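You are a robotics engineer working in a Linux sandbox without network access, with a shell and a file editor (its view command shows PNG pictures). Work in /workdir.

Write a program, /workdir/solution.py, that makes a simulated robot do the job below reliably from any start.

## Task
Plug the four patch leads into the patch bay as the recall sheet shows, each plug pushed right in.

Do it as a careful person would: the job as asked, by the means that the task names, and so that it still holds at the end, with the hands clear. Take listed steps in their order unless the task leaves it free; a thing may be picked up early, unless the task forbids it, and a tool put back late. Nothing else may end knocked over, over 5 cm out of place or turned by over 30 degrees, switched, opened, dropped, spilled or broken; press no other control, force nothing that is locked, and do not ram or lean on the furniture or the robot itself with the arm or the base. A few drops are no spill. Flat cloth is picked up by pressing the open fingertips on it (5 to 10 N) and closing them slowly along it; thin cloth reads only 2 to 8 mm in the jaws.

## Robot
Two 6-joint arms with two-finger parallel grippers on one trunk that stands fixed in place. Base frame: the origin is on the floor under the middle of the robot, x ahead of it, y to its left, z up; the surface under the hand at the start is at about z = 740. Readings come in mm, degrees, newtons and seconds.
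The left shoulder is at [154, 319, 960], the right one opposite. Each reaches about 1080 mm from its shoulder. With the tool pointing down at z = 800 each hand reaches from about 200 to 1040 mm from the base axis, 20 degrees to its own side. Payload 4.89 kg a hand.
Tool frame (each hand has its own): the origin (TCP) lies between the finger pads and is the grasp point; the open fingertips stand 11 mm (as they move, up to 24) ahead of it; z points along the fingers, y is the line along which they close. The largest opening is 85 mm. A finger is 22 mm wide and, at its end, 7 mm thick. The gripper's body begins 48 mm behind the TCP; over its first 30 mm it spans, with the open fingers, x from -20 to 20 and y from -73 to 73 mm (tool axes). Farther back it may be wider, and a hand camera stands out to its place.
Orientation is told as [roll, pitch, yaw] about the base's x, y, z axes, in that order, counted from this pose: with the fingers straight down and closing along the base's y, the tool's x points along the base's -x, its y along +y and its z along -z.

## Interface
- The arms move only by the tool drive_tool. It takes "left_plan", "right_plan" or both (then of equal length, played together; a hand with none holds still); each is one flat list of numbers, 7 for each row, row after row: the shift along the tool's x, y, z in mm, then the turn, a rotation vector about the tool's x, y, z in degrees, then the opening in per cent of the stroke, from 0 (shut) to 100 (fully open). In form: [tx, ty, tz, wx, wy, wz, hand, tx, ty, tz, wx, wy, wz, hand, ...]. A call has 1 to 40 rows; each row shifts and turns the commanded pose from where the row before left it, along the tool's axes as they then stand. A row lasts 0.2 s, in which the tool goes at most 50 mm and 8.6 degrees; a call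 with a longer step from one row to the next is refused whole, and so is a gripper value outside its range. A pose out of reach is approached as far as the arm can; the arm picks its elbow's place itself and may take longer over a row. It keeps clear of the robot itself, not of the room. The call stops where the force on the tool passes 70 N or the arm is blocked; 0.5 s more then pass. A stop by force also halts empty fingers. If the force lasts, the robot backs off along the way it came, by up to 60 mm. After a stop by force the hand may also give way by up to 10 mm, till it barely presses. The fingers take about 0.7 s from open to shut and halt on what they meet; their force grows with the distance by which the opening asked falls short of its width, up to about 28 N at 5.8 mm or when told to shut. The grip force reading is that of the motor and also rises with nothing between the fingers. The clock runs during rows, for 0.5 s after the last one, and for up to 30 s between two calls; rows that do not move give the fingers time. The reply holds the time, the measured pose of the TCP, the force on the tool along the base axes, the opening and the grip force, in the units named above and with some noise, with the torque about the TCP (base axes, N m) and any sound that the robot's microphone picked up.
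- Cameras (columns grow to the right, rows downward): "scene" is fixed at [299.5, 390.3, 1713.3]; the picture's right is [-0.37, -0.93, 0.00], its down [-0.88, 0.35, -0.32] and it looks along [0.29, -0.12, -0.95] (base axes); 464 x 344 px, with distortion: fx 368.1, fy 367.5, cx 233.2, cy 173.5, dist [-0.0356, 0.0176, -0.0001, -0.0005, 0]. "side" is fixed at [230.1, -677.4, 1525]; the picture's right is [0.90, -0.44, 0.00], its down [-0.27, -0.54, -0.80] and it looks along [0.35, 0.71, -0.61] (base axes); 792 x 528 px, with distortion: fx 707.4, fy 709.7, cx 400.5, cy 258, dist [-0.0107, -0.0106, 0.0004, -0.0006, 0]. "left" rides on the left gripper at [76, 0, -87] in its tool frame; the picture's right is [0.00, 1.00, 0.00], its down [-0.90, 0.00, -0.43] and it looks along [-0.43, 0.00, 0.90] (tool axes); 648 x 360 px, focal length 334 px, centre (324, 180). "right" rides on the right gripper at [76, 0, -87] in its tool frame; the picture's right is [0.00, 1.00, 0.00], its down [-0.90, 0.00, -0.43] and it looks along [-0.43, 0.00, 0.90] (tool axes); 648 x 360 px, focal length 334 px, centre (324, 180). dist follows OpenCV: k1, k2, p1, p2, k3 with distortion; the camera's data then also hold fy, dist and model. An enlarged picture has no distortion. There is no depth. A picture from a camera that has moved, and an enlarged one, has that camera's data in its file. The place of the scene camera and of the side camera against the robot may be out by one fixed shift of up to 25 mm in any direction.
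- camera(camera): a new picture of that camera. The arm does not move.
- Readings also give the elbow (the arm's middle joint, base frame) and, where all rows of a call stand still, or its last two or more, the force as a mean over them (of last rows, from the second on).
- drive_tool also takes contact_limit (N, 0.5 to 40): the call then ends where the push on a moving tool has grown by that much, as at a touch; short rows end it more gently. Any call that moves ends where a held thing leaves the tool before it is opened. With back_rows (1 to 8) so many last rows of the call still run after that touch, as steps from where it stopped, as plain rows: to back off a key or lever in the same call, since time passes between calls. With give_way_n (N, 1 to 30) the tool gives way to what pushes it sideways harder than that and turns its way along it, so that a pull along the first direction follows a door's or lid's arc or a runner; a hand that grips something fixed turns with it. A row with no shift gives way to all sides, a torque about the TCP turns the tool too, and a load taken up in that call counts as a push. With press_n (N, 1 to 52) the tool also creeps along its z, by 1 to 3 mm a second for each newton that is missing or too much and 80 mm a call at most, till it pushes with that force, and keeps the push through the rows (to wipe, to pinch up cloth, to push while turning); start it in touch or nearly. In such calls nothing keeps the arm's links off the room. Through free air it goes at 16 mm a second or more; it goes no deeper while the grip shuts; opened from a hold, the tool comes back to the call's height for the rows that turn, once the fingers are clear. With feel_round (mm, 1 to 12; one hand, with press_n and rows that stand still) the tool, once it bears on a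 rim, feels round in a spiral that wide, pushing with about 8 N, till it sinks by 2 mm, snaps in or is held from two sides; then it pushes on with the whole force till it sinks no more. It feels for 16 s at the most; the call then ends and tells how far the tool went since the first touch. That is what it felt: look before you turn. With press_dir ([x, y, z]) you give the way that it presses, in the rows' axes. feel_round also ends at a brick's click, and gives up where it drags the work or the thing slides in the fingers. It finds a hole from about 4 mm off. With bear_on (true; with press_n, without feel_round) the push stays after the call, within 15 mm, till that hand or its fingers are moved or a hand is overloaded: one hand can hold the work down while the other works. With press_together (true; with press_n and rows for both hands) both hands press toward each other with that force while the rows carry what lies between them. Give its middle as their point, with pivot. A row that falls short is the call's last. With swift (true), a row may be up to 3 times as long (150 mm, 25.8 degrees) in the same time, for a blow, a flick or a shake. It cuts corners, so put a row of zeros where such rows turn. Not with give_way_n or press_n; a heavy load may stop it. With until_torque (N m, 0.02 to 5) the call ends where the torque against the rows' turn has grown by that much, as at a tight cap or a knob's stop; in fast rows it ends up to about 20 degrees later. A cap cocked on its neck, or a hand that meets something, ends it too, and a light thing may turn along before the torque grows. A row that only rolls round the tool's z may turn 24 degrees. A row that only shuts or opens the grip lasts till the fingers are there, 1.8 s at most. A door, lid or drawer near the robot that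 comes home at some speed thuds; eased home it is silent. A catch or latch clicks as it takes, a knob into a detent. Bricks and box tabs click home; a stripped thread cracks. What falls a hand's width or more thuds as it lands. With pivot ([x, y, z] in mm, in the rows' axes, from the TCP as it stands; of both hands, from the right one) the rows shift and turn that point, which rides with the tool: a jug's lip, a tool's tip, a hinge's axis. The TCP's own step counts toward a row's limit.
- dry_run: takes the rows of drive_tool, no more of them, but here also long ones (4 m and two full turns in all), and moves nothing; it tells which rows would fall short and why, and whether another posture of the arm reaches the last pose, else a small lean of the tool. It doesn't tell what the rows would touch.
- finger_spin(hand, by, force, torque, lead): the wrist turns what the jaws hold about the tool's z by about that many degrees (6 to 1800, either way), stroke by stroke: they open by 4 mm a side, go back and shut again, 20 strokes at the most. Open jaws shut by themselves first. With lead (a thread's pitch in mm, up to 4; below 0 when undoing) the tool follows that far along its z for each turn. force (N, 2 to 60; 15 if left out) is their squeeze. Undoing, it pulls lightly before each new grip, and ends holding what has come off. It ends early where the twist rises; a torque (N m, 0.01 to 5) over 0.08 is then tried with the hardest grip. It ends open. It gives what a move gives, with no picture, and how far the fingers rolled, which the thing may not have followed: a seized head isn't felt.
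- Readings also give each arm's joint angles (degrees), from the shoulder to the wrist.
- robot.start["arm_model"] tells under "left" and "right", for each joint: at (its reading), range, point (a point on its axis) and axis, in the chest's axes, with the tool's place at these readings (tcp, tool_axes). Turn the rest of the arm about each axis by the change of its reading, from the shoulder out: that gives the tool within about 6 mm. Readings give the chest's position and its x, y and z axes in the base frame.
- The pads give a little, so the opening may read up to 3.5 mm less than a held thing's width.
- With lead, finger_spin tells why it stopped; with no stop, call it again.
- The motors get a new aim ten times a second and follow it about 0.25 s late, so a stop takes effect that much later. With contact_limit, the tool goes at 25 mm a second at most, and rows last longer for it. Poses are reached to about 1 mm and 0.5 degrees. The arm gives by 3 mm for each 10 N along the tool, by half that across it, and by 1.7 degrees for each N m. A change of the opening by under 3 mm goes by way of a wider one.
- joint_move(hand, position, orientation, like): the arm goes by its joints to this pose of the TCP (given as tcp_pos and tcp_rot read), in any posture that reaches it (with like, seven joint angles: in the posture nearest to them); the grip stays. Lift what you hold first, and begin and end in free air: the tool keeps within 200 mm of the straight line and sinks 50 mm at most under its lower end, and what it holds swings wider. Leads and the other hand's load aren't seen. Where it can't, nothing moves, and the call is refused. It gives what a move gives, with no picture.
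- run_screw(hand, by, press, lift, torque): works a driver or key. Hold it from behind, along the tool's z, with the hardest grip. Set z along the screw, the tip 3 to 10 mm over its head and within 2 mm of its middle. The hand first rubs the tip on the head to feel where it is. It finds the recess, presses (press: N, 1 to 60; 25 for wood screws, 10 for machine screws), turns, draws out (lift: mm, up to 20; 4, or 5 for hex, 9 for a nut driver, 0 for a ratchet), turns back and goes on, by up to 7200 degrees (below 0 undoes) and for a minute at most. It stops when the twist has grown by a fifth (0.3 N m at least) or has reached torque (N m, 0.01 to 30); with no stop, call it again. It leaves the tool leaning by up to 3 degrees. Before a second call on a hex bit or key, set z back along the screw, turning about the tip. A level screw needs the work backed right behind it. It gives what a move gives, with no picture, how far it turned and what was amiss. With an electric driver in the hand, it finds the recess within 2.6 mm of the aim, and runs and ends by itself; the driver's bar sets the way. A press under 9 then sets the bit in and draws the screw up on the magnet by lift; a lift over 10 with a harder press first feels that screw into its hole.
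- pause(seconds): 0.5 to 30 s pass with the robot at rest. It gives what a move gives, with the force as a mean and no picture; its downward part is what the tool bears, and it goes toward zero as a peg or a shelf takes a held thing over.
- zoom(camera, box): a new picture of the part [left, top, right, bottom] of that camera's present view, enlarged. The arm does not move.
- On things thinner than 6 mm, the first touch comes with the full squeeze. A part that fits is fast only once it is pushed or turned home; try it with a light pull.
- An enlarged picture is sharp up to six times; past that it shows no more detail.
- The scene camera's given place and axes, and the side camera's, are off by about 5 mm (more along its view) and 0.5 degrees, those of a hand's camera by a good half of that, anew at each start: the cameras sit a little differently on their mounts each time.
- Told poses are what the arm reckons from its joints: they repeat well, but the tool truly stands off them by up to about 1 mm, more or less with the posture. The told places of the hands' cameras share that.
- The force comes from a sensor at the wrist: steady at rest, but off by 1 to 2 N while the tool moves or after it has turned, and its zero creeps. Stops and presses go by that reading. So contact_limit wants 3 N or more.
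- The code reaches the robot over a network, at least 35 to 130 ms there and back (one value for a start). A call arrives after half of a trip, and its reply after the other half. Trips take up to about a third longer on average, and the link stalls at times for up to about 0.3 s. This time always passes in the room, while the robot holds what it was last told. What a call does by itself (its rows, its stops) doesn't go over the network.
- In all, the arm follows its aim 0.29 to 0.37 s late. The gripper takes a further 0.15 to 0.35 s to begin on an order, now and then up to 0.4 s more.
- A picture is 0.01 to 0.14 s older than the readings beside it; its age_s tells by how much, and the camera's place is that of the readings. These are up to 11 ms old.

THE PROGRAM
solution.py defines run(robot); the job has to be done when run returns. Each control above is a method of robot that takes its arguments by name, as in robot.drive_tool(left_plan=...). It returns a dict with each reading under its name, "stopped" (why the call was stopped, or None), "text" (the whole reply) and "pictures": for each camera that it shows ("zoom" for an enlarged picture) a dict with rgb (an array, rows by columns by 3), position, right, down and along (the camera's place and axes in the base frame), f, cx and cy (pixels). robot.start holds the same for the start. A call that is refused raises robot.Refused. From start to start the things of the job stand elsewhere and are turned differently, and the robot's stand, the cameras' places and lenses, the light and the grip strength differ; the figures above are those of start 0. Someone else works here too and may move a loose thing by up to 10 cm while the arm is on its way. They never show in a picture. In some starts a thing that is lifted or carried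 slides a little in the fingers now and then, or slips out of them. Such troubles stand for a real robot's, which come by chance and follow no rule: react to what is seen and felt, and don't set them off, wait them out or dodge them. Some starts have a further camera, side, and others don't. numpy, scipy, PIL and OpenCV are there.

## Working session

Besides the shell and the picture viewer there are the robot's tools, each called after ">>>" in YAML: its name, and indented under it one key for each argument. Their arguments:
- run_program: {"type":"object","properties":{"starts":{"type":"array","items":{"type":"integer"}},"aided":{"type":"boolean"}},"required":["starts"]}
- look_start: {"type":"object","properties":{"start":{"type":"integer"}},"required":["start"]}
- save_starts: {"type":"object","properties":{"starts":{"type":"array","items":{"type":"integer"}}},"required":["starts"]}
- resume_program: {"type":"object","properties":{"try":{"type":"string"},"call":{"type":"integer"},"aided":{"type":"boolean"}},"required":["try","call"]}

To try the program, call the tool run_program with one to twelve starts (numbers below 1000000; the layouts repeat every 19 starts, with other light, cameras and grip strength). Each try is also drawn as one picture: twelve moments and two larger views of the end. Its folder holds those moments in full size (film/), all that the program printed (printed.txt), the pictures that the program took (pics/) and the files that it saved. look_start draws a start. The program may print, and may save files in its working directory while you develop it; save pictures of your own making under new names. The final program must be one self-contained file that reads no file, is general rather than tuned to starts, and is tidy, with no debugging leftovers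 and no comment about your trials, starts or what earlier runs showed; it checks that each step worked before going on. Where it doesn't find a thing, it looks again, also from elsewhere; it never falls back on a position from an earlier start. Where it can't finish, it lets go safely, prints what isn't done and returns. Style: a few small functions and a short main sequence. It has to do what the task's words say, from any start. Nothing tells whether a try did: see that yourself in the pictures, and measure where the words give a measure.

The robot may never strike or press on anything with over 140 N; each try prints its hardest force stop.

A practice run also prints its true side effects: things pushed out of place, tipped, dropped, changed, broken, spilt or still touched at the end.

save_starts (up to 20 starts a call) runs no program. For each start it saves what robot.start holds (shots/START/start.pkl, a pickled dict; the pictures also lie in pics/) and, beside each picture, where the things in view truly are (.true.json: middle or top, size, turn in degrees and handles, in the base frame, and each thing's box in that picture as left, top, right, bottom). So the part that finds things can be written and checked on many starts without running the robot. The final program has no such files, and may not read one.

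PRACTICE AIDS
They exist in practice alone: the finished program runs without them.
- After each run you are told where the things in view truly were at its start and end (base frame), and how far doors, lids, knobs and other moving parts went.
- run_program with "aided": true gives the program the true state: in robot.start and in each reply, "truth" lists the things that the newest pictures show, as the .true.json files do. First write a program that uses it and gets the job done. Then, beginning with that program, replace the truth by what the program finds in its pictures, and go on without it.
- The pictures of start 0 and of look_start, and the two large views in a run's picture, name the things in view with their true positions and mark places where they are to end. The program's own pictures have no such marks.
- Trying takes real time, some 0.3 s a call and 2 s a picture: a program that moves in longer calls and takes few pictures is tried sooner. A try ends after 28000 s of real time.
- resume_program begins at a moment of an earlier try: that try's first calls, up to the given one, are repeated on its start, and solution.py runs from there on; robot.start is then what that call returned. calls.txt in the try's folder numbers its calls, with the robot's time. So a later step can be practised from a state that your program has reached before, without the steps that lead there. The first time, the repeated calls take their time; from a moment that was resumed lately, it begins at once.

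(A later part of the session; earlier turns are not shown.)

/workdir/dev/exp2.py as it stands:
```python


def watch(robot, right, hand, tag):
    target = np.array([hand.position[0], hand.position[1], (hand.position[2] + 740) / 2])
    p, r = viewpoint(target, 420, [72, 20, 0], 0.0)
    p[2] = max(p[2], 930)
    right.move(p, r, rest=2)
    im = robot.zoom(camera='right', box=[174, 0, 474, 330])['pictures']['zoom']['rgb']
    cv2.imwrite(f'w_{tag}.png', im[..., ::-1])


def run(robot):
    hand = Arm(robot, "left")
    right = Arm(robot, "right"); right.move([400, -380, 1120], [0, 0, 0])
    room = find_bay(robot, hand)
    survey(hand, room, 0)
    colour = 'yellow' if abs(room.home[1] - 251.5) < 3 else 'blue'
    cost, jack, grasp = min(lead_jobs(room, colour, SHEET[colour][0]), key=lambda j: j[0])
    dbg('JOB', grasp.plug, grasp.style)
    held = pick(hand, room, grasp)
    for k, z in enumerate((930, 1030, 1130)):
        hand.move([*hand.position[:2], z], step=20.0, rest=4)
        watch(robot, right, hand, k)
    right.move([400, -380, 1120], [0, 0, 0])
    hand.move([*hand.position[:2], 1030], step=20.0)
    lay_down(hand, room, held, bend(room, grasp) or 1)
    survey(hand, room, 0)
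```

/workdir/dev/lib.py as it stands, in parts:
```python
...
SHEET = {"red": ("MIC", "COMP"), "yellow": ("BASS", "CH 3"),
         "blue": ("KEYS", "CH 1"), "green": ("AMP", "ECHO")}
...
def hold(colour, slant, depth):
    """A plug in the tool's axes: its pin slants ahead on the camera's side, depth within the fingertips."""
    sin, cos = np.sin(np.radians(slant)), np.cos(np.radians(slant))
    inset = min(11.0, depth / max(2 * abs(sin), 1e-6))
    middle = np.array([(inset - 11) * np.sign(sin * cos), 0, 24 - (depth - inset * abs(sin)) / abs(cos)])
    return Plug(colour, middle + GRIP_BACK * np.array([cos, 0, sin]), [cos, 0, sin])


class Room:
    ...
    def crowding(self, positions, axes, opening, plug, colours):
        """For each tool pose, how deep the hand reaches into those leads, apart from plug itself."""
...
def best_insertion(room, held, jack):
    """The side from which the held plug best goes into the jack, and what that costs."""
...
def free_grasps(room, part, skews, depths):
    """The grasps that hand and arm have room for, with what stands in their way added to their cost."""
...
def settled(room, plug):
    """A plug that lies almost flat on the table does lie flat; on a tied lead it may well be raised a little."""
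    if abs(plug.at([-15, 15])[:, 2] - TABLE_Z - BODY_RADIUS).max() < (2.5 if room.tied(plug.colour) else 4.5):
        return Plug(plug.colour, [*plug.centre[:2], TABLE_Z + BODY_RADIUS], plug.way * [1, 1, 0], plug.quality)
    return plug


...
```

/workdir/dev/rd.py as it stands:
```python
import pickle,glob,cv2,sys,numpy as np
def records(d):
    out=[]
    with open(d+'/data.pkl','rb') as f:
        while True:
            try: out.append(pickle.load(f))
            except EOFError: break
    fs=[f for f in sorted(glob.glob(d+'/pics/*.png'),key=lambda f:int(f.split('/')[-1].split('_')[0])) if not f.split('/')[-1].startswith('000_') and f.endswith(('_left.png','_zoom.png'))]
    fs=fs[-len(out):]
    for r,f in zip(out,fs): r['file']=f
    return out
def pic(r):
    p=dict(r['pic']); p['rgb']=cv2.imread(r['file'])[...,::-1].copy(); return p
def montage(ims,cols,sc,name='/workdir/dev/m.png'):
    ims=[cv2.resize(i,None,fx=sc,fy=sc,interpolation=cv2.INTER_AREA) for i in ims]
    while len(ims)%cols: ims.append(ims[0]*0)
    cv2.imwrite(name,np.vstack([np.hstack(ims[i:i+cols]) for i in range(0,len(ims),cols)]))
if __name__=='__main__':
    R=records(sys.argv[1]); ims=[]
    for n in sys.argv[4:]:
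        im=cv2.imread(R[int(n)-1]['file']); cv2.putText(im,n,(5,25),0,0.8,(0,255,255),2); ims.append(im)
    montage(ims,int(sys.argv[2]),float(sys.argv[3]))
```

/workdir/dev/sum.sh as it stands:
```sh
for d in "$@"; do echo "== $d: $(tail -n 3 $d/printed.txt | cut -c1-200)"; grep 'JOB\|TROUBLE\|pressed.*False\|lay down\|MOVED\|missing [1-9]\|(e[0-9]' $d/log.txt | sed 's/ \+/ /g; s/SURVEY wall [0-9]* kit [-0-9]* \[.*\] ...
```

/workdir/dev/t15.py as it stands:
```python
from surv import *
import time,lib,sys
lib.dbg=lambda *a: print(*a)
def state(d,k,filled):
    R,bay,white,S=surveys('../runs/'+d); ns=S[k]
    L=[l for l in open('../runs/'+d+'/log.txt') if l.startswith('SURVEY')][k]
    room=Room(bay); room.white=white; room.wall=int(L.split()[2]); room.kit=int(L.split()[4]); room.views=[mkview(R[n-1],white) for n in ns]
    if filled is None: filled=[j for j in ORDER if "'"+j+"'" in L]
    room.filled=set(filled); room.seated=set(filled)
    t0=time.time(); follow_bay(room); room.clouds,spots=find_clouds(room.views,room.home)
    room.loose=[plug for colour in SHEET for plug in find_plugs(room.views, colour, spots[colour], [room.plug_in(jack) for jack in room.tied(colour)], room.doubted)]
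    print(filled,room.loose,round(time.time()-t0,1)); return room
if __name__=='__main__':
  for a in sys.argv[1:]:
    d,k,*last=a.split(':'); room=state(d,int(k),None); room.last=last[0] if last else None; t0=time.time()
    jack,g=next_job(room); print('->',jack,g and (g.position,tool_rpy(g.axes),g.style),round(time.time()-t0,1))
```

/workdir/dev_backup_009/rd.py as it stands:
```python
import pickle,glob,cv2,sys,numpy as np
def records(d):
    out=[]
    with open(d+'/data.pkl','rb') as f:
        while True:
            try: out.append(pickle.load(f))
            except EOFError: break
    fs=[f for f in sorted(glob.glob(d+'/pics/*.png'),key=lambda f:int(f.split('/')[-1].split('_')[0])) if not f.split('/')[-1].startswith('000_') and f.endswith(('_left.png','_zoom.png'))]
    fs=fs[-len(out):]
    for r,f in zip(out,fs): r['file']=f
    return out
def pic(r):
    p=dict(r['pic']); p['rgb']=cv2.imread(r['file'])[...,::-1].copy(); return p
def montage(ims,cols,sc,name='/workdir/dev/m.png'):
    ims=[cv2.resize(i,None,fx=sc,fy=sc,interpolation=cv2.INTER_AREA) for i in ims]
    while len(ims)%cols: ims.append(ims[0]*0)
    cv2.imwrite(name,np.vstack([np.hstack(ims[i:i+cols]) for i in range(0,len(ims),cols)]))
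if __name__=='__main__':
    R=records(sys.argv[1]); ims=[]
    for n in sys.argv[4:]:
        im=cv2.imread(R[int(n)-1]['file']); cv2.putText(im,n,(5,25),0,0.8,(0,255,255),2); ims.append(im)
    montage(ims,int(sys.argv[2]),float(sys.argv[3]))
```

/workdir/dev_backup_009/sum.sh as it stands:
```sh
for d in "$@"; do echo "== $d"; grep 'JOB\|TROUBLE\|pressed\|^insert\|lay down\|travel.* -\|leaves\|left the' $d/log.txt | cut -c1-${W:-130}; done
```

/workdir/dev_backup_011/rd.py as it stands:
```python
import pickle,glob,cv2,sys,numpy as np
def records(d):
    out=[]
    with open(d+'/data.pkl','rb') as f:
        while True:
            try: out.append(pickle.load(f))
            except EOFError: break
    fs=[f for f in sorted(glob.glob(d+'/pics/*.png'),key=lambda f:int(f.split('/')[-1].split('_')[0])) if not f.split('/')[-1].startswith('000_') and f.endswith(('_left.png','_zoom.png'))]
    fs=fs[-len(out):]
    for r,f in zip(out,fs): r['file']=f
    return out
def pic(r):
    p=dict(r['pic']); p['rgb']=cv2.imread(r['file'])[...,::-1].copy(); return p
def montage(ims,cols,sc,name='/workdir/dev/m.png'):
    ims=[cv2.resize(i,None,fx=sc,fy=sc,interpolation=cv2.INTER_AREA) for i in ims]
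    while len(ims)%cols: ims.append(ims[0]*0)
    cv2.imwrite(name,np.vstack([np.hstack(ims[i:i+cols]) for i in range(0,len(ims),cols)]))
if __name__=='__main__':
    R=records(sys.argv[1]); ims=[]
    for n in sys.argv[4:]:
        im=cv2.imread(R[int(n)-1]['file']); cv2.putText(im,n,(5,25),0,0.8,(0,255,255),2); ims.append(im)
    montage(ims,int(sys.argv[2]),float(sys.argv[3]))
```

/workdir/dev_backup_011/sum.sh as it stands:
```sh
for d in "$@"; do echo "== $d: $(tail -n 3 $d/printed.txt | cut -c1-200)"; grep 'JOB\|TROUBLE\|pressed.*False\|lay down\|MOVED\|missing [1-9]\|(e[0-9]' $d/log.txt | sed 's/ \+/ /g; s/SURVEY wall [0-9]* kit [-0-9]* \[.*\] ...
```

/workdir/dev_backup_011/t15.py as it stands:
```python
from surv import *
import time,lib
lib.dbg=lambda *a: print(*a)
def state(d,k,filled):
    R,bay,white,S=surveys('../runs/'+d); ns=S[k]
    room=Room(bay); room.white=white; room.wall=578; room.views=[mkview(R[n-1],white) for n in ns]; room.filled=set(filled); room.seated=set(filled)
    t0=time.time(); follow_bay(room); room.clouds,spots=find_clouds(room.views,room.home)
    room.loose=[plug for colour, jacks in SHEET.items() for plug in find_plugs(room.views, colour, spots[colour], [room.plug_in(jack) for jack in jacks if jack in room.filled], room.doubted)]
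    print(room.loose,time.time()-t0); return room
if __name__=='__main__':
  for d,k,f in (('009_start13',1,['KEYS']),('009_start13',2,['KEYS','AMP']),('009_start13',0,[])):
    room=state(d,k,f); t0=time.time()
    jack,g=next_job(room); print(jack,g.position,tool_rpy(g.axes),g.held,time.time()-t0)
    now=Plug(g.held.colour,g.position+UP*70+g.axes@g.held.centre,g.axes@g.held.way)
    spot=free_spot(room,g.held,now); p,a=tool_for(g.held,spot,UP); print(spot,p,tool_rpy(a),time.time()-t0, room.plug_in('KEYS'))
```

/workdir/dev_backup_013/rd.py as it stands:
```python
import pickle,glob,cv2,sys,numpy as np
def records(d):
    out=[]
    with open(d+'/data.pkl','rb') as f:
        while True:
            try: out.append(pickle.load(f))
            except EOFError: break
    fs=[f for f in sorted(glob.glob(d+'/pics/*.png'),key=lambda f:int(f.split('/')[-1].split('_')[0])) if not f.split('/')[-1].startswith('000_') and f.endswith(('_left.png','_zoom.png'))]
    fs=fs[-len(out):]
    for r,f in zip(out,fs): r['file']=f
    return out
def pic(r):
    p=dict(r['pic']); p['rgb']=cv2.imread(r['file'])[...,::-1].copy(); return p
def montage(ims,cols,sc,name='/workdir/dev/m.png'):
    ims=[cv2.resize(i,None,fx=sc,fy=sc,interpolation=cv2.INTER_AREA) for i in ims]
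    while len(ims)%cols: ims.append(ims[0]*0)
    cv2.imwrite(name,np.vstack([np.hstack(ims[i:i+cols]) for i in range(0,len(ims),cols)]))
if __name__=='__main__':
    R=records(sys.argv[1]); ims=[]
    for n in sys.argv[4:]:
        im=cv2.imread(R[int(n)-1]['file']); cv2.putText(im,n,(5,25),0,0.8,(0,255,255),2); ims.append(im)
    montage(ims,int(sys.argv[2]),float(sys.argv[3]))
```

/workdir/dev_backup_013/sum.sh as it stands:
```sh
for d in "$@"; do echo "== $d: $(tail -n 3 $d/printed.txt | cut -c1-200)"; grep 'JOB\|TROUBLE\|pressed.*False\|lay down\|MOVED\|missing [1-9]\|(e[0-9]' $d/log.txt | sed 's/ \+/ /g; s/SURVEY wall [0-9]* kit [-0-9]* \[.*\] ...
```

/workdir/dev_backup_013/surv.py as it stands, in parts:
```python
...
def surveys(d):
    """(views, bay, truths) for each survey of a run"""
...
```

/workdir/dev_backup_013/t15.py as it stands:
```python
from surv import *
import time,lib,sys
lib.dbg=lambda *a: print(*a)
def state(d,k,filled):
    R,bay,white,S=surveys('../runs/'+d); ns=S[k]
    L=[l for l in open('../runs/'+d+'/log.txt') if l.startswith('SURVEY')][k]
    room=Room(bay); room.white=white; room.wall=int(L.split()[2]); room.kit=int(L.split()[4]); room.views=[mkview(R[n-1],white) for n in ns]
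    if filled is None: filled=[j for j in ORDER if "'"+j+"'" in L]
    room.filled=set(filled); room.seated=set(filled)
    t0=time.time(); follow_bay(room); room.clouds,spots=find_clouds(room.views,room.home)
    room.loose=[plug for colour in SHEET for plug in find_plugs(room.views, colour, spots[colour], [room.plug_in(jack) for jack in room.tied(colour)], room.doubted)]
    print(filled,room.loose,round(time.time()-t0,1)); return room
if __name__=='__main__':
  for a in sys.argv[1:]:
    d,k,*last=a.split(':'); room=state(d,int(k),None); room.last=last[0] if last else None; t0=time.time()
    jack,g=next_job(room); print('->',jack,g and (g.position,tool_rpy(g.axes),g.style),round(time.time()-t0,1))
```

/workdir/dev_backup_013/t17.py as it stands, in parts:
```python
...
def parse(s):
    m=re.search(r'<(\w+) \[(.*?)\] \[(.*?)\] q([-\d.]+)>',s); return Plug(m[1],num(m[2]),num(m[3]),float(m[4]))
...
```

>>> run_program:
  starts: [6,7,14,16]
  aided: true

```text
start 6: the program crashed; ended at 70 s after 29 calls; force stops 0; side effects: pb yellow lead b is still touched; picture: runs/016_start6/film.png
truly, at the start (base frame, mm): red patch lead middle [704.0, 468.0, 745.0]; red plug middle [608.0, 401.0, 747.0], turned 114.0 degrees; red plug middle [594.0, 444.0, 747.0], turned 118.0 degrees; yellow patch lead middle [688.0, 524.0, 745.0]; yellow plug middle [579.0, 507.0, 747.0], turned -73.0 degrees; yellow plug middle [572.0, 544.0, 747.0], turned -92.0 degrees; blue patch lead middle [637.0, 286.0, 744.0]; blue plug middle [644.0, 172.0, 747.0], turned -153.0 degrees; blue plug middle [597.0, 179.0, 747.0], turned -42.0 degrees; green patch lead middle [565.0, 262.0, 744.0]; green plug middle [550.0, 148.0, 747.0], turned -67.0 degrees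; green plug middle [505.0, 164.0, 747.0], turned -75.0 degrees; thumb nut middle [525.0, 0.0, 747.0], turned 90.0 degrees; slider cap middle [590.0, 0.0, 747.0], turned -90.0 degrees; knob middle [525.0, -55.0, 748.0], turned -90.0 degrees; thumb nut middle [590.0, -55.0, 747.0], turned 90.0 degrees
truly, at the end (base frame, mm): red patch lead middle [685.0, 481.0, 768.0]; red plug middle [610.0, 397.0, 747.0], turned 126.0 degrees; red plug middle [583.0, 435.0, 748.0], turned 115.0 degrees; yellow patch lead middle [664.0, 518.0, 823.0]; yellow plug middle [555.0, 481.0, 748.0], turned 88.0 degrees; yellow plug middle [570.0, 549.0, 912.0], turned -129.0 degrees; blue patch lead middle [637.0, 286.0, 744.0]; blue plug middle [644.0, 172.0, 747.0], turned -153.0 degrees; blue plug middle [597.0, 179.0, 747.0], turned -42.0 degrees; green patch lead middle [565.0, 262.0, 744.0]; green plug middle [550.0, 148.0, 747.0], turned -67.0 degrees; green plug middle [505.0, 164.0, 747.0], turned -75.0 degrees; patch bay middle [758.0, 253.0, 766.0], turned -106.0 degrees; thumb nut middle [525.0, 0.0, 747.0], turned 90.0 degrees; slider cap middle [590.0, 0.0, 747.0], turned -90.0 degrees; knob middle [525.0, -55.0, 748.0], turned -90.0 degrees
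Traceback (most recent call last):
  File "solution.py", line 1148, in run
    watch(robot, right, hand, k)
    ~~~~~^^^^^^^^^^^^^^^^^^^^^^^
  File "solution.py", line 1132, in watch
    right.take(robot.camera(camera='right'))
    ~~~~~~~~~~^^^^^^^^^^^^^^^^^^^^^^^^^^^^^^
  File "solution.py", line 201, in take
    self.position = np.array(reply[self.side + "_tcp_pos"], float)
                             ~~~~~^^^^^^^^^^^^^^^^^^^^^^^^
KeyError: 'right_tcp_pos'

start 7: the program crashed; ended at 72 s after 29 calls; force stops 0; side effects: pb blue lead b is still touched; picture: runs/016_start7/film.png
truly, at the start (base frame, mm): red patch lead middle [794.0, 392.0, 745.0]; red plug middle [694.0, 335.0, 747.0], turned -35.0 degrees; red plug middle [678.0, 381.0, 747.0], turned -76.0 degrees; yellow patch lead middle [973.0, 524.0, 744.0]; yellow plug middle [877.0, 460.0, 747.0], turned -104.0 degrees; yellow plug middle [860.0, 504.0, 747.0], turned 130.0 degrees; blue patch lead middle [753.0, 335.0, 748.0]; blue plug middle [787.0, 229.0, 747.0], turned 24.0 degrees; blue plug middle [748.0, 228.0, 749.0], turned 9.0 degrees; green patch lead middle [658.0, 169.0, 744.0]; green plug middle [701.0, 61.0, 747.0], turned -38.0 degrees; green plug middle [653.0, 54.0, 747.0], turned -38.0 degrees; thumb nut middle [675.0, -50.0, 747.0], turned 90.0 degrees; knob middle [675.0, -105.0, 748.0], turned -90.0 degrees; thumb nut middle [675.0, -160.0, 747.0], turned 90.0 degrees; slider cap middle [740.0, -50.0, 747.0], turned -90.0 degrees
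truly, at the end (base frame, mm): red patch lead middle [784.0, 352.0, 783.0]; red plug middle [685.0, 326.0, 764.0], turned -72.0 degrees; red plug middle [676.0, 391.0, 747.0], turned -103.0 degrees; yellow patch lead middle [973.0, 524.0, 744.0]; yellow plug middle [877.0, 460.0, 747.0], turned -104.0 degrees; yellow plug middle [860.0, 504.0, 747.0], turned 130.0 degrees; blue patch lead middle [761.0, 310.0, 834.0]; blue plug middle [824.0, 237.0, 762.0], turned 39.0 degrees; blue plug middle [747.0, 228.0, 911.0], turned 10.0 degrees; green patch lead middle [658.0, 169.0, 744.0]; green plug middle [701.0, 61.0, 747.0], turned -38.0 degrees; green plug middle [653.0, 54.0, 747.0], turned -38.0 degrees; thumb nut middle [675.0, -50.0, 747.0], turned 90.0 degrees; slider cap middle [740.0, -50.0, 747.0], turned -90.0 degrees; patch bay middle [906.0, 215.0, 766.0], turned -90.0 degrees; thumb nut middle [740.0, -105.0, 747.0], turned 90.0 degrees
Traceback (most recent call last):
  File "solution.py", line 1148, in run
    watch(robot, right, hand, k)
    ~~~~~^^^^^^^^^^^^^^^^^^^^^^^
  File "solution.py", line 1132, in watch
    right.take(robot.camera(camera='right'))
    ~~~~~~~~~~^^^^^^^^^^^^^^^^^^^^^^^^^^^^^^
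  File "solution.py", line 201, in take
    self.position = np.array(reply[self.side + "_tcp_pos"], float)
                             ~~~~~^^^^^^^^^^^^^^^^^^^^^^^^
KeyError: 'right_tcp_pos'

start 14: the program crashed; ended at 68 s after 29 calls; force stops 0; side effects: pb blue lead b is still touched; pb blue lead is still touched; picture: runs/016_start14/film.png
truly, at the start (base frame, mm): red patch lead middle [794.0, 302.0, 744.0]; red plug middle [681.0, 275.0, 747.0], turned -114.0 degrees; red plug middle [680.0, 323.0, 747.0], turned -129.0 degrees; yellow patch lead middle [740.0, 487.0, 744.0]; yellow plug middle [661.0, 402.0, 747.0], turned -82.0 degrees; yellow plug middle [634.0, 441.0, 747.0], turned 140.0 degrees; blue patch lead middle [693.0, 223.0, 754.0]; blue plug middle [679.0, 165.0, 747.0], turned 149.0 degrees; blue plug middle [641.0, 194.0, 747.0], turned -83.0 degrees; green patch lead middle [638.0, 115.0, 744.0]; green plug middle [670.0, 5.0, 747.0], turned -25.0 degrees; green plug middle [625.0, 22.0, 747.0], turned 170.0 degrees; thumb nut middle [575.0, -100.0, 747.0], turned 90.0 degrees; slider cap middle [640.0, -100.0, 747.0], turned -90.0 degrees; knob middle [575.0, -155.0, 748.0], turned -90.0 degrees; thumb nut middle [640.0, -155.0, 747.0], turned 90.0 degrees
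truly, at the end (base frame, mm): red patch lead middle [794.0, 302.0, 744.0]; red plug middle [681.0, 275.0, 747.0], turned -114.0 degrees; red plug middle [680.0, 323.0, 747.0], turned -129.0 degrees; yellow patch lead middle [740.0, 487.0, 744.0]; yellow plug middle [661.0, 402.0, 747.0], turned -82.0 degrees; yellow plug middle [634.0, 441.0, 747.0], turned 140.0 degrees; blue patch lead middle [694.0, 219.0, 896.0]; blue plug middle [681.0, 201.0, 820.0], turned 97.0 degrees; blue plug middle [637.0, 195.0, 912.0], turned -65.0 degrees; green patch lead middle [638.0, 115.0, 744.0]; green plug middle [670.0, 5.0, 747.0], turned -24.0 degrees; green plug middle [625.0, 22.0, 747.0], turned 176.0 degrees; thumb nut middle [575.0, -100.0, 747.0], turned 90.0 degrees; slider cap middle [640.0, -100.0, 747.0], turned -90.0 degrees; knob middle [575.0, -155.0, 748.0], turned -90.0 degrees; patch bay middle [800.0, 131.0, 766.0], turned -78.0 degrees
Traceback (most recent call last):
  File "solution.py", line 1148, in run
    watch(robot, right, hand, k)
    ~~~~~^^^^^^^^^^^^^^^^^^^^^^^
  File "solution.py", line 1132, in watch
    right.take(robot.camera(camera='right'))
    ~~~~~~~~~~^^^^^^^^^^^^^^^^^^^^^^^^^^^^^^
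  File "solution.py", line 201, in take
    self.position = np.array(reply[self.side + "_tcp_pos"], float)
                             ~~~~~^^^^^^^^^^^^^^^^^^^^^^^^
KeyError: 'right_tcp_pos'

start 16: the program crashed; ended at 74 s after 29 calls; force stops 0; side effects: pb blue lead a is still touched; picture: runs/016_start16/film.png
truly, at the start (base frame, mm): red patch lead middle [682.0, 385.0, 744.0]; red plug middle [566.0, 391.0, 747.0], turned 175.0 degrees; red plug middle [579.0, 437.0, 747.0], turned -154.0 degrees; yellow patch lead middle [728.0, 537.0, 744.0]; yellow plug middle [623.0, 488.0, 747.0], turned -104.0 degrees; yellow plug middle [612.0, 534.0, 747.0], turned 118.0 degrees; blue patch lead middle [600.0, 346.0, 743.0]; blue plug middle [641.0, 316.0, 751.0], turned -55.0 degrees; blue plug middle [618.0, 297.0, 747.0], turned 37.0 degrees; green patch lead middle [495.0, 345.0, 744.0]; green plug middle [549.0, 243.0, 747.0], turned -44.0 degrees; green plug middle [503.0, 230.0, 747.0], turned -31.0 degrees; thumb nut middle [525.0, 0.0, 747.0], turned 90.0 degrees; knob middle [525.0, -55.0, 748.0], turned -90.0 degrees; slider cap middle [590.0, 0.0, 747.0], turned -90.0 degrees; thumb nut middle [590.0, -55.0, 747.0], turned 90.0 degrees
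truly, at the end (base frame, mm): red patch lead middle [682.0, 385.0, 744.0]; red plug middle [566.0, 391.0, 747.0], turned 177.0 degrees; red plug middle [579.0, 437.0, 747.0], turned -154.0 degrees; yellow patch lead middle [728.0, 537.0, 744.0]; yellow plug middle [623.0, 488.0, 747.0], turned -104.0 degrees; yellow plug middle [612.0, 534.0, 747.0], turned 118.0 degrees; blue patch lead middle [617.0, 350.0, 857.0]; blue plug middle [641.0, 315.0, 914.0], turned -84.0 degrees; blue plug middle [607.0, 292.0, 763.0], turned 19.0 degrees; green patch lead middle [495.0, 345.0, 744.0]; green plug middle [549.0, 243.0, 747.0], turned -44.0 degrees; green plug middle [503.0, 230.0, 747.0], turned -31.0 degrees; slider cap middle [590.0, 0.0, 747.0], turned -90.0 degrees; thumb nut middle [525.0, 0.0, 747.0], turned 90.0 degrees; patch bay middle [769.0, 240.0, 766.0], turned -88.0 degrees; thumb nut middle [590.0, -55.0, 747.0], turned 90.0 degrees
Traceback (most recent call last):
  File "solution.py", line 1148, in run
    watch(robot, right, hand, k)
    ~~~~~^^^^^^^^^^^^^^^^^^^^^^^
  File "solution.py", line 1132, in watch
    right.take(robot.camera(camera='right'))
    ~~~~~~~~~~^^^^^^^^^^^^^^^^^^^^^^^^^^^^^^
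  File "solution.py", line 201, in take
    self.position = np.array(reply[self.side + "_tcp_pos"], float)
                             ~~~~~^^^^^^^^^^^^^^^^^^^^^^^^
KeyError: 'right_tcp_pos'
```

```bash
cd /workdir/dev; sed -i "/right.take(robot.camera/d" exp2.py; cat lib.py exp2.py > ../solution.py; python3 -c "import ast;ast.parse(open('../solution.py').read())"
```

```text
(no output)
```

>>> run_program:
  starts: [6,7,14,16]
  aided: true

```text
start 6: the program ran to its end; ended at 132 s after 52 calls; force stops 0; side effects: none; picture: runs/017_start6/film.png
truly, at the start (base frame, mm): red patch lead middle [704.0, 468.0, 745.0]; red plug middle [608.0, 401.0, 747.0], turned 114.0 degrees; red plug middle [594.0, 444.0, 747.0], turned 118.0 degrees; yellow patch lead middle [688.0, 524.0, 745.0]; yellow plug middle [579.0, 507.0, 747.0], turned -73.0 degrees; yellow plug middle [572.0, 544.0, 747.0], turned -92.0 degrees; blue patch lead middle [637.0, 286.0, 744.0]; blue plug middle [644.0, 172.0, 747.0], turned -153.0 degrees; blue plug middle [597.0, 179.0, 747.0], turned -42.0 degrees; green patch lead middle [565.0, 262.0, 744.0]; green plug middle [550.0, 148.0, 747.0], turned -67.0 degrees; green plug middle [505.0, 164.0, 747.0], turned -75.0 degrees; thumb nut middle [525.0, 0.0, 747.0], turned 90.0 degrees; slider cap middle [590.0, 0.0, 747.0], turned -90.0 degrees; knob middle [525.0, -55.0, 748.0], turned -90.0 degrees; thumb nut middle [590.0, -55.0, 747.0], turned 90.0 degrees
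truly, at the end (base frame, mm): red patch lead middle [616.0, 324.0, 748.0]; red plug middle [547.0, 410.0, 747.0], turned 43.0 degrees; red plug middle [533.0, 404.0, 747.0], turned 44.0 degrees; yellow patch lead middle [617.0, 286.0, 753.0]; yellow plug middle [589.0, 401.0, 748.0], turned -12.0 degrees; yellow plug middle [566.0, 174.0, 748.0], turned 25.0 degrees; blue patch lead middle [637.0, 286.0, 744.0]; blue plug middle [644.0, 172.0, 747.0], turned -177.0 degrees; blue plug middle [598.0, 179.0, 747.0], turned -177.0 degrees; green patch lead middle [564.0, 263.0, 744.0]; green plug middle [542.0, 151.0, 747.0], turned -27.0 degrees; green plug middle [505.0, 164.0, 747.0], turned -51.0 degrees; power board middle [585.0, -265.0, 747.0], turned -88.0 degrees

start 7: the program ran to its end; ended at 134 s after 52 calls; force stops 0; side effects: none; picture: runs/017_start7/film.png
truly, at the start (base frame, mm): red patch lead middle [794.0, 392.0, 745.0]; red plug middle [694.0, 335.0, 747.0], turned -35.0 degrees; red plug middle [678.0, 381.0, 747.0], turned -76.0 degrees; yellow patch lead middle [973.0, 524.0, 744.0]; yellow plug middle [877.0, 460.0, 747.0], turned -104.0 degrees; yellow plug middle [860.0, 504.0, 747.0], turned 130.0 degrees; blue patch lead middle [753.0, 335.0, 748.0]; blue plug middle [787.0, 229.0, 747.0], turned 24.0 degrees; blue plug middle [748.0, 228.0, 749.0], turned 9.0 degrees; green patch lead middle [658.0, 169.0, 744.0]; green plug middle [701.0, 61.0, 747.0], turned -38.0 degrees; green plug middle [653.0, 54.0, 747.0], turned -38.0 degrees; thumb nut middle [675.0, -50.0, 747.0], turned 90.0 degrees; knob middle [675.0, -105.0, 748.0], turned -90.0 degrees; thumb nut middle [675.0, -160.0, 747.0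], turned 90.0 degrees; slider cap middle [740.0, -50.0, 747.0], turned -90.0 degrees
truly, at the end (base frame, mm): red patch lead middle [764.0, 296.0, 744.0]; red plug middle [648.0, 306.0, 747.0], turned 78.0 degrees; red plug middle [670.0, 369.0, 748.0], turned 123.0 degrees; yellow patch lead middle [973.0, 524.0, 744.0]; yellow plug middle [877.0, 460.0, 747.0], turned -104.0 degrees; yellow plug middle [860.0, 504.0, 747.0], turned 130.0 degrees; blue patch lead middle [670.0, 240.0, 758.0]; blue plug middle [738.0, 369.0, 748.0], turned 138.0 degrees; blue plug middle [787.0, 157.0, 747.0], turned 68.0 degrees; green patch lead middle [658.0, 169.0, 744.0]; green plug middle [701.0, 61.0, 747.0], turned -28.0 degrees; green plug middle [653.0, 54.0, 747.0], turned -38.0 degrees

start 14: the program ran to its end; ended at 123 s after 52 calls; force stops 0; side effects: none; picture: runs/017_start14/film.png
truly, at the start (base frame, mm): red patch lead middle [794.0, 302.0, 744.0]; red plug middle [681.0, 275.0, 747.0], turned -114.0 degrees; red plug middle [680.0, 323.0, 747.0], turned -129.0 degrees; yellow patch lead middle [740.0, 487.0, 744.0]; yellow plug middle [661.0, 402.0, 747.0], turned -82.0 degrees; yellow plug middle [634.0, 441.0, 747.0], turned 140.0 degrees; blue patch lead middle [693.0, 223.0, 754.0]; blue plug middle [679.0, 165.0, 747.0], turned 149.0 degrees; blue plug middle [641.0, 194.0, 747.0], turned -83.0 degrees; green patch lead middle [638.0, 115.0, 744.0]; green plug middle [670.0, 5.0, 747.0], turned -25.0 degrees; green plug middle [625.0, 22.0, 747.0], turned 170.0 degrees; thumb nut middle [575.0, -100.0, 747.0], turned 90.0 degrees; slider cap middle [640.0, -100.0, 747.0], turned -90.0 degrees; knob middle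 [575.0, -155.0, 748.0], turned -90.0 degrees; thumb nut middle [640.0, -155.0, 747.0], turned 90.0 degrees
truly, at the end (base frame, mm): red patch lead middle [794.0, 302.0, 744.0]; red plug middle [681.0, 275.0, 747.0], turned -114.0 degrees; red plug middle [680.0, 323.0, 747.0], turned -129.0 degrees; yellow patch lead middle [740.0, 487.0, 744.0]; yellow plug middle [661.0, 402.0, 747.0], turned -82.0 degrees; yellow plug middle [634.0, 441.0, 747.0], turned 140.0 degrees; blue patch lead middle [619.0, 134.0, 755.0]; blue plug middle [651.0, 83.0, 747.0], turned -169.0 degrees; blue plug middle [604.0, 76.0, 747.0], turned 4.0 degrees; green patch lead middle [637.0, 113.0, 744.0]; green plug middle [670.0, 5.0, 747.0], turned -27.0 degrees; green plug middle [625.0, 18.0, 747.0], turned -31.0 degrees; power board middle [635.0, -365.0, 747.0], turned -88.0 degrees; thumb nut middle [575.0, -210.0, 747.0], turned 90.0 degrees

start 16: the program ran to its end; ended at 140 s after 52 calls; force stops 0; side effects: none; picture: runs/017_start16/film.png
truly, at the start (base frame, mm): red patch lead middle [682.0, 385.0, 744.0]; red plug middle [566.0, 391.0, 747.0], turned 175.0 degrees; red plug middle [579.0, 437.0, 747.0], turned -154.0 degrees; yellow patch lead middle [728.0, 537.0, 744.0]; yellow plug middle [623.0, 488.0, 747.0], turned -104.0 degrees; yellow plug middle [612.0, 534.0, 747.0], turned 118.0 degrees; blue patch lead middle [600.0, 346.0, 743.0]; blue plug middle [641.0, 316.0, 751.0], turned -55.0 degrees; blue plug middle [618.0, 297.0, 747.0], turned 37.0 degrees; green patch lead middle [495.0, 345.0, 744.0]; green plug middle [549.0, 243.0, 747.0], turned -44.0 degrees; green plug middle [503.0, 230.0, 747.0], turned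 -31.0 degrees; thumb nut middle [525.0, 0.0, 747.0], turned 90.0 degrees; knob middle [525.0, -55.0, 748.0], turned -90.0 degrees; slider cap middle [590.0, 0.0, 747.0], turned -90.0 degrees; thumb nut middle [590.0, -55.0, 747.0], turned 90.0 degrees
truly, at the end (base frame, mm): red patch lead middle [682.0, 385.0, 744.0]; red plug middle [566.0, 391.0, 747.0], turned -157.0 degrees; red plug middle [579.0, 437.0, 747.0], turned -154.0 degrees; yellow patch lead middle [728.0, 537.0, 744.0]; yellow plug middle [623.0, 488.0, 747.0], turned -104.0 degrees; yellow plug middle [612.0, 534.0, 747.0], turned 118.0 degrees; blue patch lead middle [574.0, 282.0, 750.0]; blue plug middle [581.0, 337.0, 748.0], turned 151.0 degrees; blue plug middle [655.0, 241.0, 747.0], turned -113.0 degrees; green patch lead middle [494.0, 345.0, 744.0]; green plug middle [549.0, 245.0, 747.0], turned -155.0 degrees; green plug middle [503.0, 230.0, 747.0], turned -141.0 degrees; power board middle [585.0, -265.0, 747.0], turned -88.0 degrees
```

```bash
cd /workdir/dev; python3 - <<'E'
from surv import *
rows=[]
for s in (6,7,14,16):
    d=f'../runs/017_start{s}'; R,bay,white,S=surveys(d); ims=[]
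    ims.append(cv2.resize(cv2.imread(R[S[0][1]-1]['file'])[:290,200:520],(330,300)))
    for k in range(3): ims.append(cv2.resize(cv2.imread(f'{d}/w_{k}.png'),(273,300),interpolation=cv2.INTER_AREA))
    ims.append(cv2.resize(cv2.imread(R[S[-1][1]-1]['file'])[:290,160:520],(372,300)))
    rows.append(np.hstack(ims))
cv2.imwrite('m.png',np.vstack(rows))
E
W=130 sh sum.sh ../runs/017_*
```

```text
== ../runs/017_start14: 
JOB <blue [649.5 204.3 747. ] [-63. -78. -0.] q0.91> (35, -15, 0, 6.3)
lay down at <blue [595.6 81.2 747. ] [ 0. -100. 0.] q1.00>
== ../runs/017_start16: 
JOB <blue [634.7 324.4 747. ] [ 48. -87. 0.] q0.83> (45, 0, 0, 6.3)
lay down at <blue [582.9 340. 747. ] [ 0. 100. 0.] q1.00>
== ../runs/017_start6: 
JOB <yellow [583.8 542.8 747. ] [-100. 4. -0.] q0.96> (45, -15, 0, 6.3)
lay down at <yellow [572.7 151.5 747. ] [ 0. -100. 0.] q1.00>
  seen y98 y94 b96 b96 g100 g100 missing 2
== ../runs/017_start7: 
JOB <blue [781.2 239.7 747. ] [ 41. -91. -0.] q0.99> (45, 0, 0, 6.3)
lay down at <blue [720.8 365.5 747. ] [ 0. 100. 0.] q1.00>
```

View /workdir/dev/m.png

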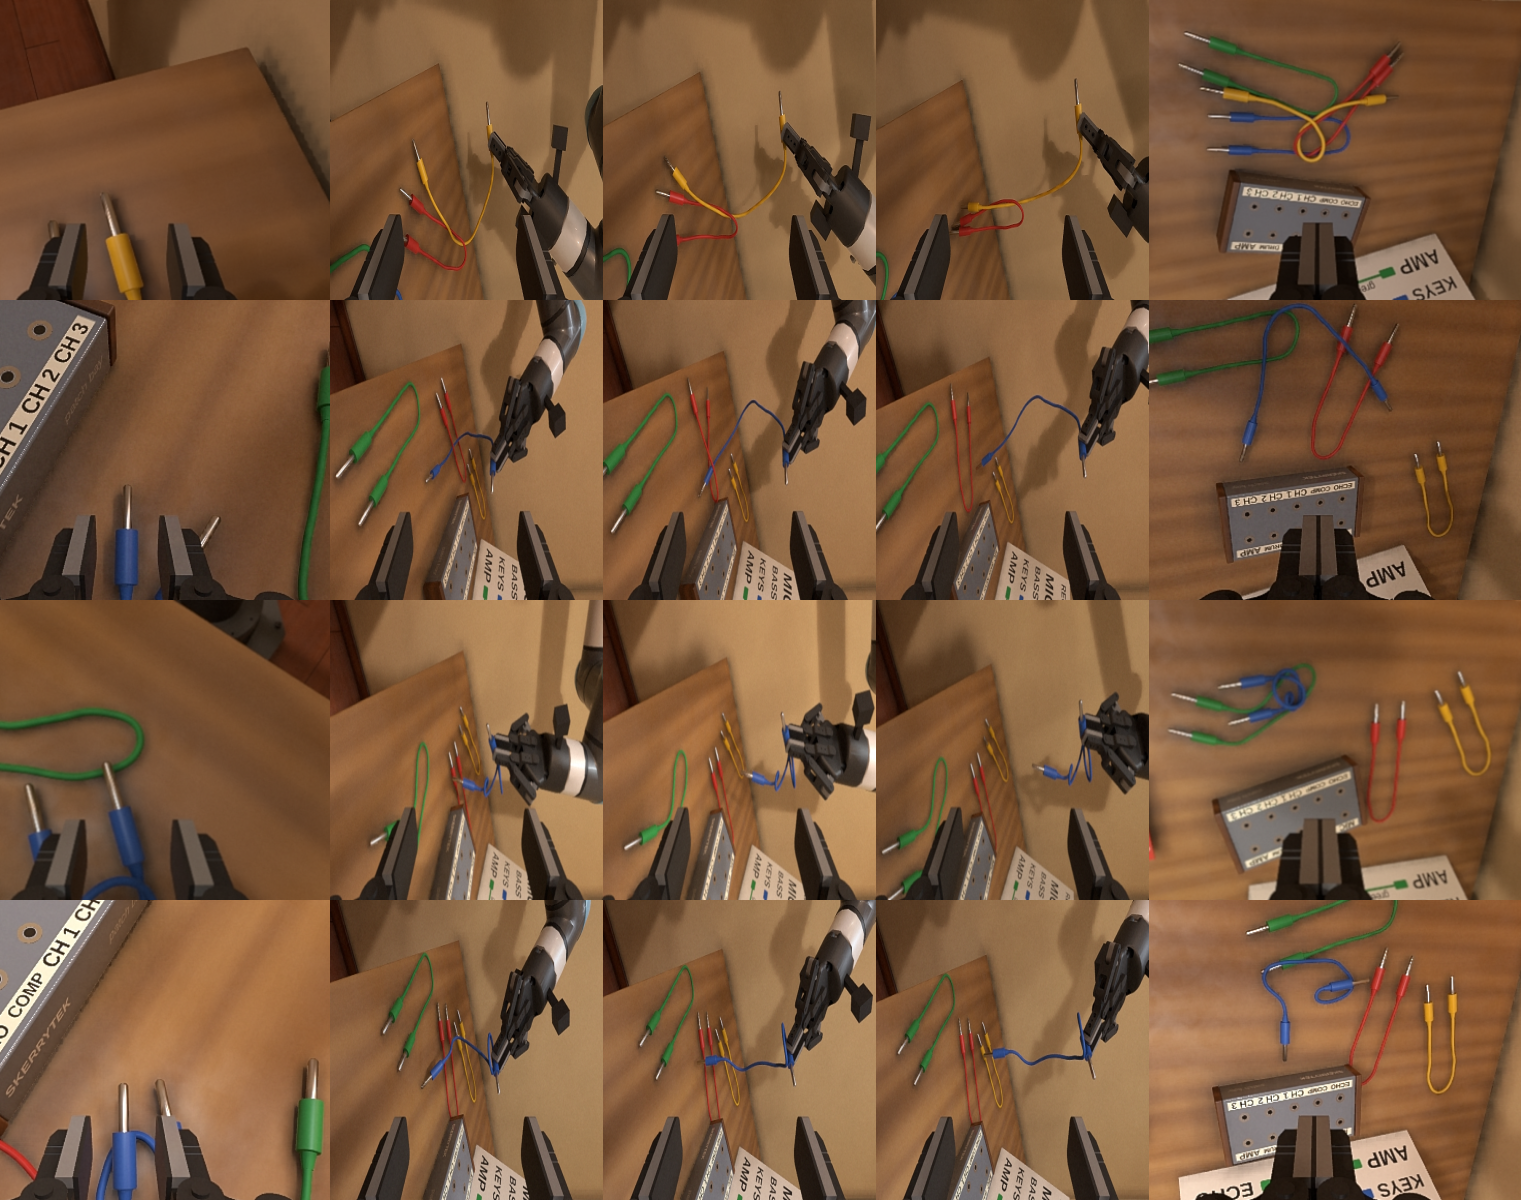

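```bash
cd /workdir/dev; python3 - <<'E'
import glob,re
from rd import *
for d in sorted(glob.glob('../runs/01[2-5]_*')):
    L=open(d+'/log.txt').read().split('\n'); R=records(d); snap=False; job=''; n=0; out=[]
    for l in L:
        if l.startswith('JOB'): job=l[4:].split('<')[0].split('[')[0].strip(); snap=False
        if 'snap' in l: snap=True
        if l.startswith('   picture'): n=int(l.split()[1])
        if l.startswith('   .'): pos=np.array([float(x) for x in l.split('[')[1].split(']')[0].split()])
        if l.startswith('standing') and job:
            col=l.split()[1]; T=[t['centre'] for t in R[n-1]['truth'] if t['name']==col+' plug' and t['centre'][2]>790 and t['tilt'] in (0,1,2,179,180,178)]
            zs=[int(t[2]) for t in T]
            if not(snap and float(l.split()[3])>0.9 and abs(float(l.split()[2]))<1.6 and set(zs)<={796}): out.append(f"{job}:{'S' if snap else '-'} {l.split()[2]} q{l.split()[3]} {zs}")
        if l.startswith('SURVEY'): job=''
    print(d[8:],' | '.join(out))
R=records('../runs/015_start7'); montage([cv2.resize(cv2.imread(R[n-1]['file']),(648,360)) for n in (9,10,11)],3,0.75)
E
```

```text
012_start0 CH 3:- 5.0 q0.98 [796, 802] | push home CH 3:- 6.5 q0.96 [796, 802] | push home COMP:- 0.5 q0.98 [796, 796] | push home COMP:- 0.0 q0.97 [796, 796] | push home ECHO:- 2.0 q0.93 [796, 796] | push home ECHO:- 2.0 q0.98 [796, 796]
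012_start13 
013_start0 CH 3:- 6.5 q0.98 [796, 802] | push home CH 3:- 7.0 q0.99 [796, 802] | push home CH 3:S 2.5 q0.94 [796, 796]
013_start6 KEYS:S -0.5 q0.9 [796]
014_start0 
014_start6 BASS:S 1.0 q0.77 [796] | MIC:- 12.5 q1.0 [808] | push home MIC:- 12.0 q1.0 [808] | COMP:S 0.5 q0.85 [796, 796] | ECHO:S 0.0 q0.88 [796, 796]
015_start11 CH 3:- 6.5 q0.99 [801, 796] | push home CH 3:- 6.0 q1.0 [801, 796] | ECHO:S 0.0 q0.9 [796, 796]
015_start14 KEYS:S -4.0 q0.32 [796] | push home KEYS:- 1.5 q0.52 [796] | push home KEYS:- 2.5 q0.44 [796] | KEYS:S 0.5 q0.67 [796] | KEYS:- -3.5 q0.39 [798] | push home KEYS:- -4.0 q0.26 [798] | push home KEYS:S 1.0 q0.74 [796] | push home KEYS:- 2.0 q0.7 [799] | push home KEYS:- 1.0 q0.66 [796] | push home KEYS:- 0.5 q0.54 [798] | push home KEYS:- -0.5 q0.61 [796] | push home KEYS:- 0.0 q0.57 [796] | push home KEYS:- -1.0 q0.59 [796]
015_start5 KEYS:S -0.5 q0.88 [797] | CH 1:S 0.0 q0.9 [797, 797] | BASS:S 0.5 q0.99 [797] | CH 3:S 1.0 q0.99 [796, 797]
015_start7 KEYS:- -0.5 q0.76 [801] | push home KEYS:- -2.5 q0.69 [801] | push home KEYS:- -2.5 q0.7 [801] | CH 1:S 0.5 q0.86 [796, 801]
```

View /workdir/dev/m.png

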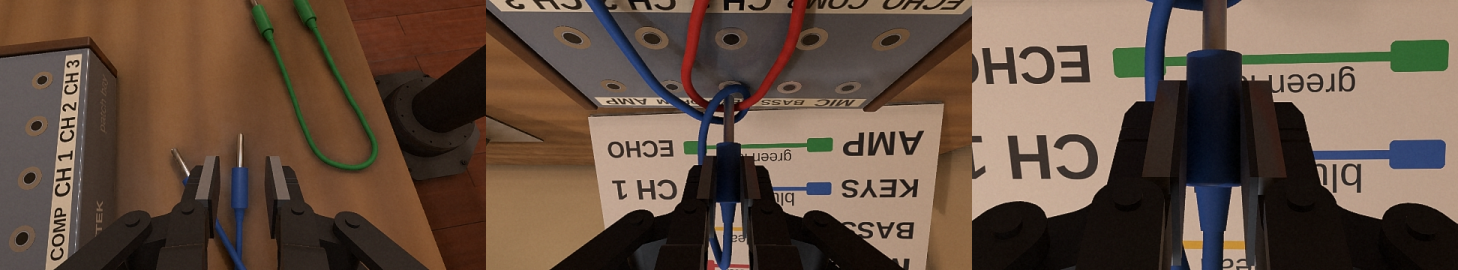

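```bash
cd /workdir/dev; cat > t21.py <<'E'
from t15 import *
lib.dbg=lambda *a: None
import sys
for a in sys.argv[1:]:
    d,k,col=a.split(':'); room=state(d,int(k),None); jack=[j for j in SHEET[col] if j not in room.filled][0]
    print('insertion',{s: round(best_insertion(room, hold(col, s, 6.3), jack)[1],2) for s in (10,15,20,25,35,45,55)})
    for plug in [p for p in room.loose if p.colour==col]:
        plug=settled(room,plug)
        G=list(free_grasps(room, plug, (0, 15, -15, 30, -30), (8.5, 6.3, 4.0)))
        P,A=np.array([g.position for g in G]),np.array([g.axes for g in G])
        c=room.crowding(P,A,14,plug,[col])
        for s in (-30,0,20,35,45,55):
            I=[i for i,g in enumerate(G) if g.style[0]==s]
            if I:
                i=min(I,key=lambda i:G[i].cost); j=min(I,key=lambda i:G[i].cost+3*c[i])
                print('  ',G[i].style,round(G[i].cost,1),round(c[i],1),'|',G[j].style,round(G[j].cost,1),round(c[j],1))
E
python3 t21.py 015_start14:1:blue 015_start14:0:blue 014_start0:1:blue 014_start0:5:yellow | cut -c1-200 | grep -v "^\["; grep -A9 "JOB push home" ../runs/015_start11/log.txt ../runs/014_start6/log.txt ../runs/013_start0/log.txt | grep -v "travel\|picture" | cut -d'-' -f2- | cut -c1-190
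```

```text
insertion {10: np.float64(inf), 15: np.float64(inf), 20: np.float64(0.04), 25: np.float64(0.0), 35: np.float64(0.0), 45: np.float64(0.0), 55: np.float64(0.0)}
   (-30, 0, -8, 8.5) 1.9 0.2 | (-30, 0, -8, 8.5) 1.9 0.2
   (0, 30, -8, 6.3) 4.4 1.1 | (0, 30, -25, 4.0) 5.1 0.8
   (20, 30, -8, 8.5) 3.6 2.1 | (20, 30, 0, 4.0) 3.8 1.6
   (35, 30, 0, 8.5) 3.3 2.9 | (35, 0, -25, 6.3) 4.5 1.8
   (45, 30, -25, 8.5) 3.4 2.7 | (45, 30, -45, 4.0) 3.9 1.9
   (55, 30, -25, 6.3) 4.5 3.0 | (55, 30, -25, 6.3) 4.5 3.0
insertion {10: np.float64(inf), 15: np.float64(inf), 20: np.float64(0.0), 25: np.float64(0.0), 35: np.float64(0.0), 45: np.float64(0.0), 55: np.float64(0.0)}
   (-30, 0, 0, 6.3) 1.4 0.2 | (-30, 0, 0, 6.3) 1.4 0.2
   (0, 0, 0, 6.3) 3.6 0.5 | (0, 0, 0, 6.3) 3.6 0.5
   (20, 0, 8, 4.0) 4.1 1.1 | (20, 0, 8, 4.0) 4.1 1.1
   (-30, 0, 0, 6.3) 1.5 0.1 | (-30, -15, 0, 6.3) 1.7 0.0
   (0, -15, 0, 6.3) 2.9 0.3 | (0, -15, 0, 6.3) 2.9 0.3
   (20, -15, 0, 6.3) 2.4 0.8 | (20, -30, 0, 6.3) 2.9 0.6
   (35, -15, 0, 6.3) 2.2 1.3 | (35, -30, 0, 6.3) 2.4 0.9
   (45, -15, 0, 6.3) 2.5 1.5 | (45, -30, 0, 4.0) 3.2 1.1
insertion {10: np.float64(inf), 15: np.float64(inf), 20: np.float64(0.03), 25: np.float64(0.0), 35: np.float64(0.0), 45: np.float64(0.0), 55: np.float64(0.0)}
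   (0, 15, 0, 6.3) 3.1 0.1 | (0, 15, 0, 6.3) 3.1 0.1
   (20, 15, 0, 8.5) 1.6 0.1 | (20, 15, 0, 8.5) 1.6 0.1
   (35, 0, -8, 8.5) 1.1 0.3 | (35, 15, 0, 8.5) 1.3 0.1
   (45, 15, -8, 8.5) 1.2 0.2 | (45, 15, -8, 8.5) 1.2 0.2
   (55, 0, -8, 4.0) 2.4 0.8 | (55, 30, -8, 6.3) 2.7 0.4
insertion {10: np.float64(inf), 15: np.float64(inf), 20: np.float64(0.12), 25: np.float64(0.0), 35: np.float64(0.0), 45: np.float64(0.0), 55: np.float64(0.0)}
   (20, 15, -70, 8.5) 3.0 0.7 | (20, 15, -70, 6.3) 3.2 0.6
   (35, 0, -70, 8.5) 2.5 0.9 | (35, 30, -70, 8.5) 3.2 0.6
   (45, 30, -70, 8.5) 2.7 0.5 | (45, 30, -70, 8.5) 2.7 0.5
   (55, 30, -70, 8.5) 2.9 0.7 | (55, 30, -70, 8.5) 2.9 0.7
99.4  10.7  -0. ] 0.0
   . 412.2 l [720.6  84.7 977.1] [  0.  -40.1  -6.1] F [-0.1  0.5 -0.3] w 24.7 0.1 []  
   . 416.1 l [719.6  84.9 909.3] [  0.  -40.1  -6.1] F [-0.3  0.6  0.3] w 24.7 0.1 ['contact_limit']  
standing yellow 6.0 1.0
   . 420.3 l [771.4  79.4 852.6] [  0.  -40.1  -6.1] F [-0.4 -1.5 -0.5] w 24.7 0.0 ['contact_limit']  
   . 422.0 l [771.3  79.2 852.9] [ -0.1 -40.1  -6. ] F [-0.9 -1.2 -0.1] w 8.0 29.0 []  
   . 425.1 l [771.1  79.1 847.1] [ -0.1 -41.2  -6. ] F [-3.   0.7 23.5] w 8.0 28.7 ['press_n', 'press_dir']  ['heard: snap']
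   . 427.5 l [771.1  79.1 847.2] [ -0.1 -41.2  -6. ] F [-0.2 -0.8  0. ] w 24.7 0.1 []  
-
95.9  28.4  -0. ] 0.0011782993769785133
   . 633.1 l [743.4 332.4 977.3] [ -0.5 -39.9 -16.1] F [-1.4  0.9  0.4] w 24.8 0.0 []  
   . 636.9 l [744.3 333.2 909.8] [  0.  -40.2 -16.4] F [ 0.7  0.1 -0.1] w 24.8 0.2 ['contact_limit']  
standing red 12.0 1.0
   . 640.7 l [792.4 318.2 860.7] [  0.  -40.2 -16.4] F [0.4 0.2 0. ] w 24.8 0.0 ['contact_limit']  
   . 642.4 l [792.4 318.2 860.6] [  0.  -40.2 -16.4] F [ 0.5  0.2 -0.2] w 8.0 26.8 []  
   . 645.5 l [792.6 318.6 848.1] [  0.4 -41.1 -16.8] F [-2.6 -0.4 24.2] w 8.0 26.2 ['press_n', 'press_dir']  ['heard: snap']
   . 647.8 l [792.6 318.7 848.1] [  0.3 -41.1 -16.7] F [ 0.1 -0.1 -0.7] w 24.8 0.0 []  
-
97.9 -20.2  -0. ] 0.0
   . 506.2 l [653.  108.4 977.3] [  0.  -40.   11.7] F [-0.6 -0.6  0.6] w 24.8 0.1 []  
   . 510.0 l [653.3 108.  910.1] [  0.  -40.   11.8] F [ 0.2  0.2 -0.2] w 24.8 0.0 ['contact_limit']  
standing yellow 7.0 0.99
   . 514.3 l [704.4 118.1 855.3] [  0.  -40.   11.8] F [-0.6  0.2 -0.2] w 24.8 0.2 ['contact_limit']  
   . 516.1 l [704.3 118.3 855.3] [  0.  -40.1  11.8] F [-1.   1.2  0.1] w 7.6 27.7 []  
   . 519.2 l [704.  118.5 848.9] [ -0.4 -41.   11.9] F [-5.2  3.8 22.9] w 7.6 27.5 ['press_n', 'press_dir']  ['heard: snap']
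   . 521.2 l [704.5 118.4 848.1] [ -0.4 -41.1  11.9] F [-0.6  0.3  0.1] w 24.4 0.2 []  
```

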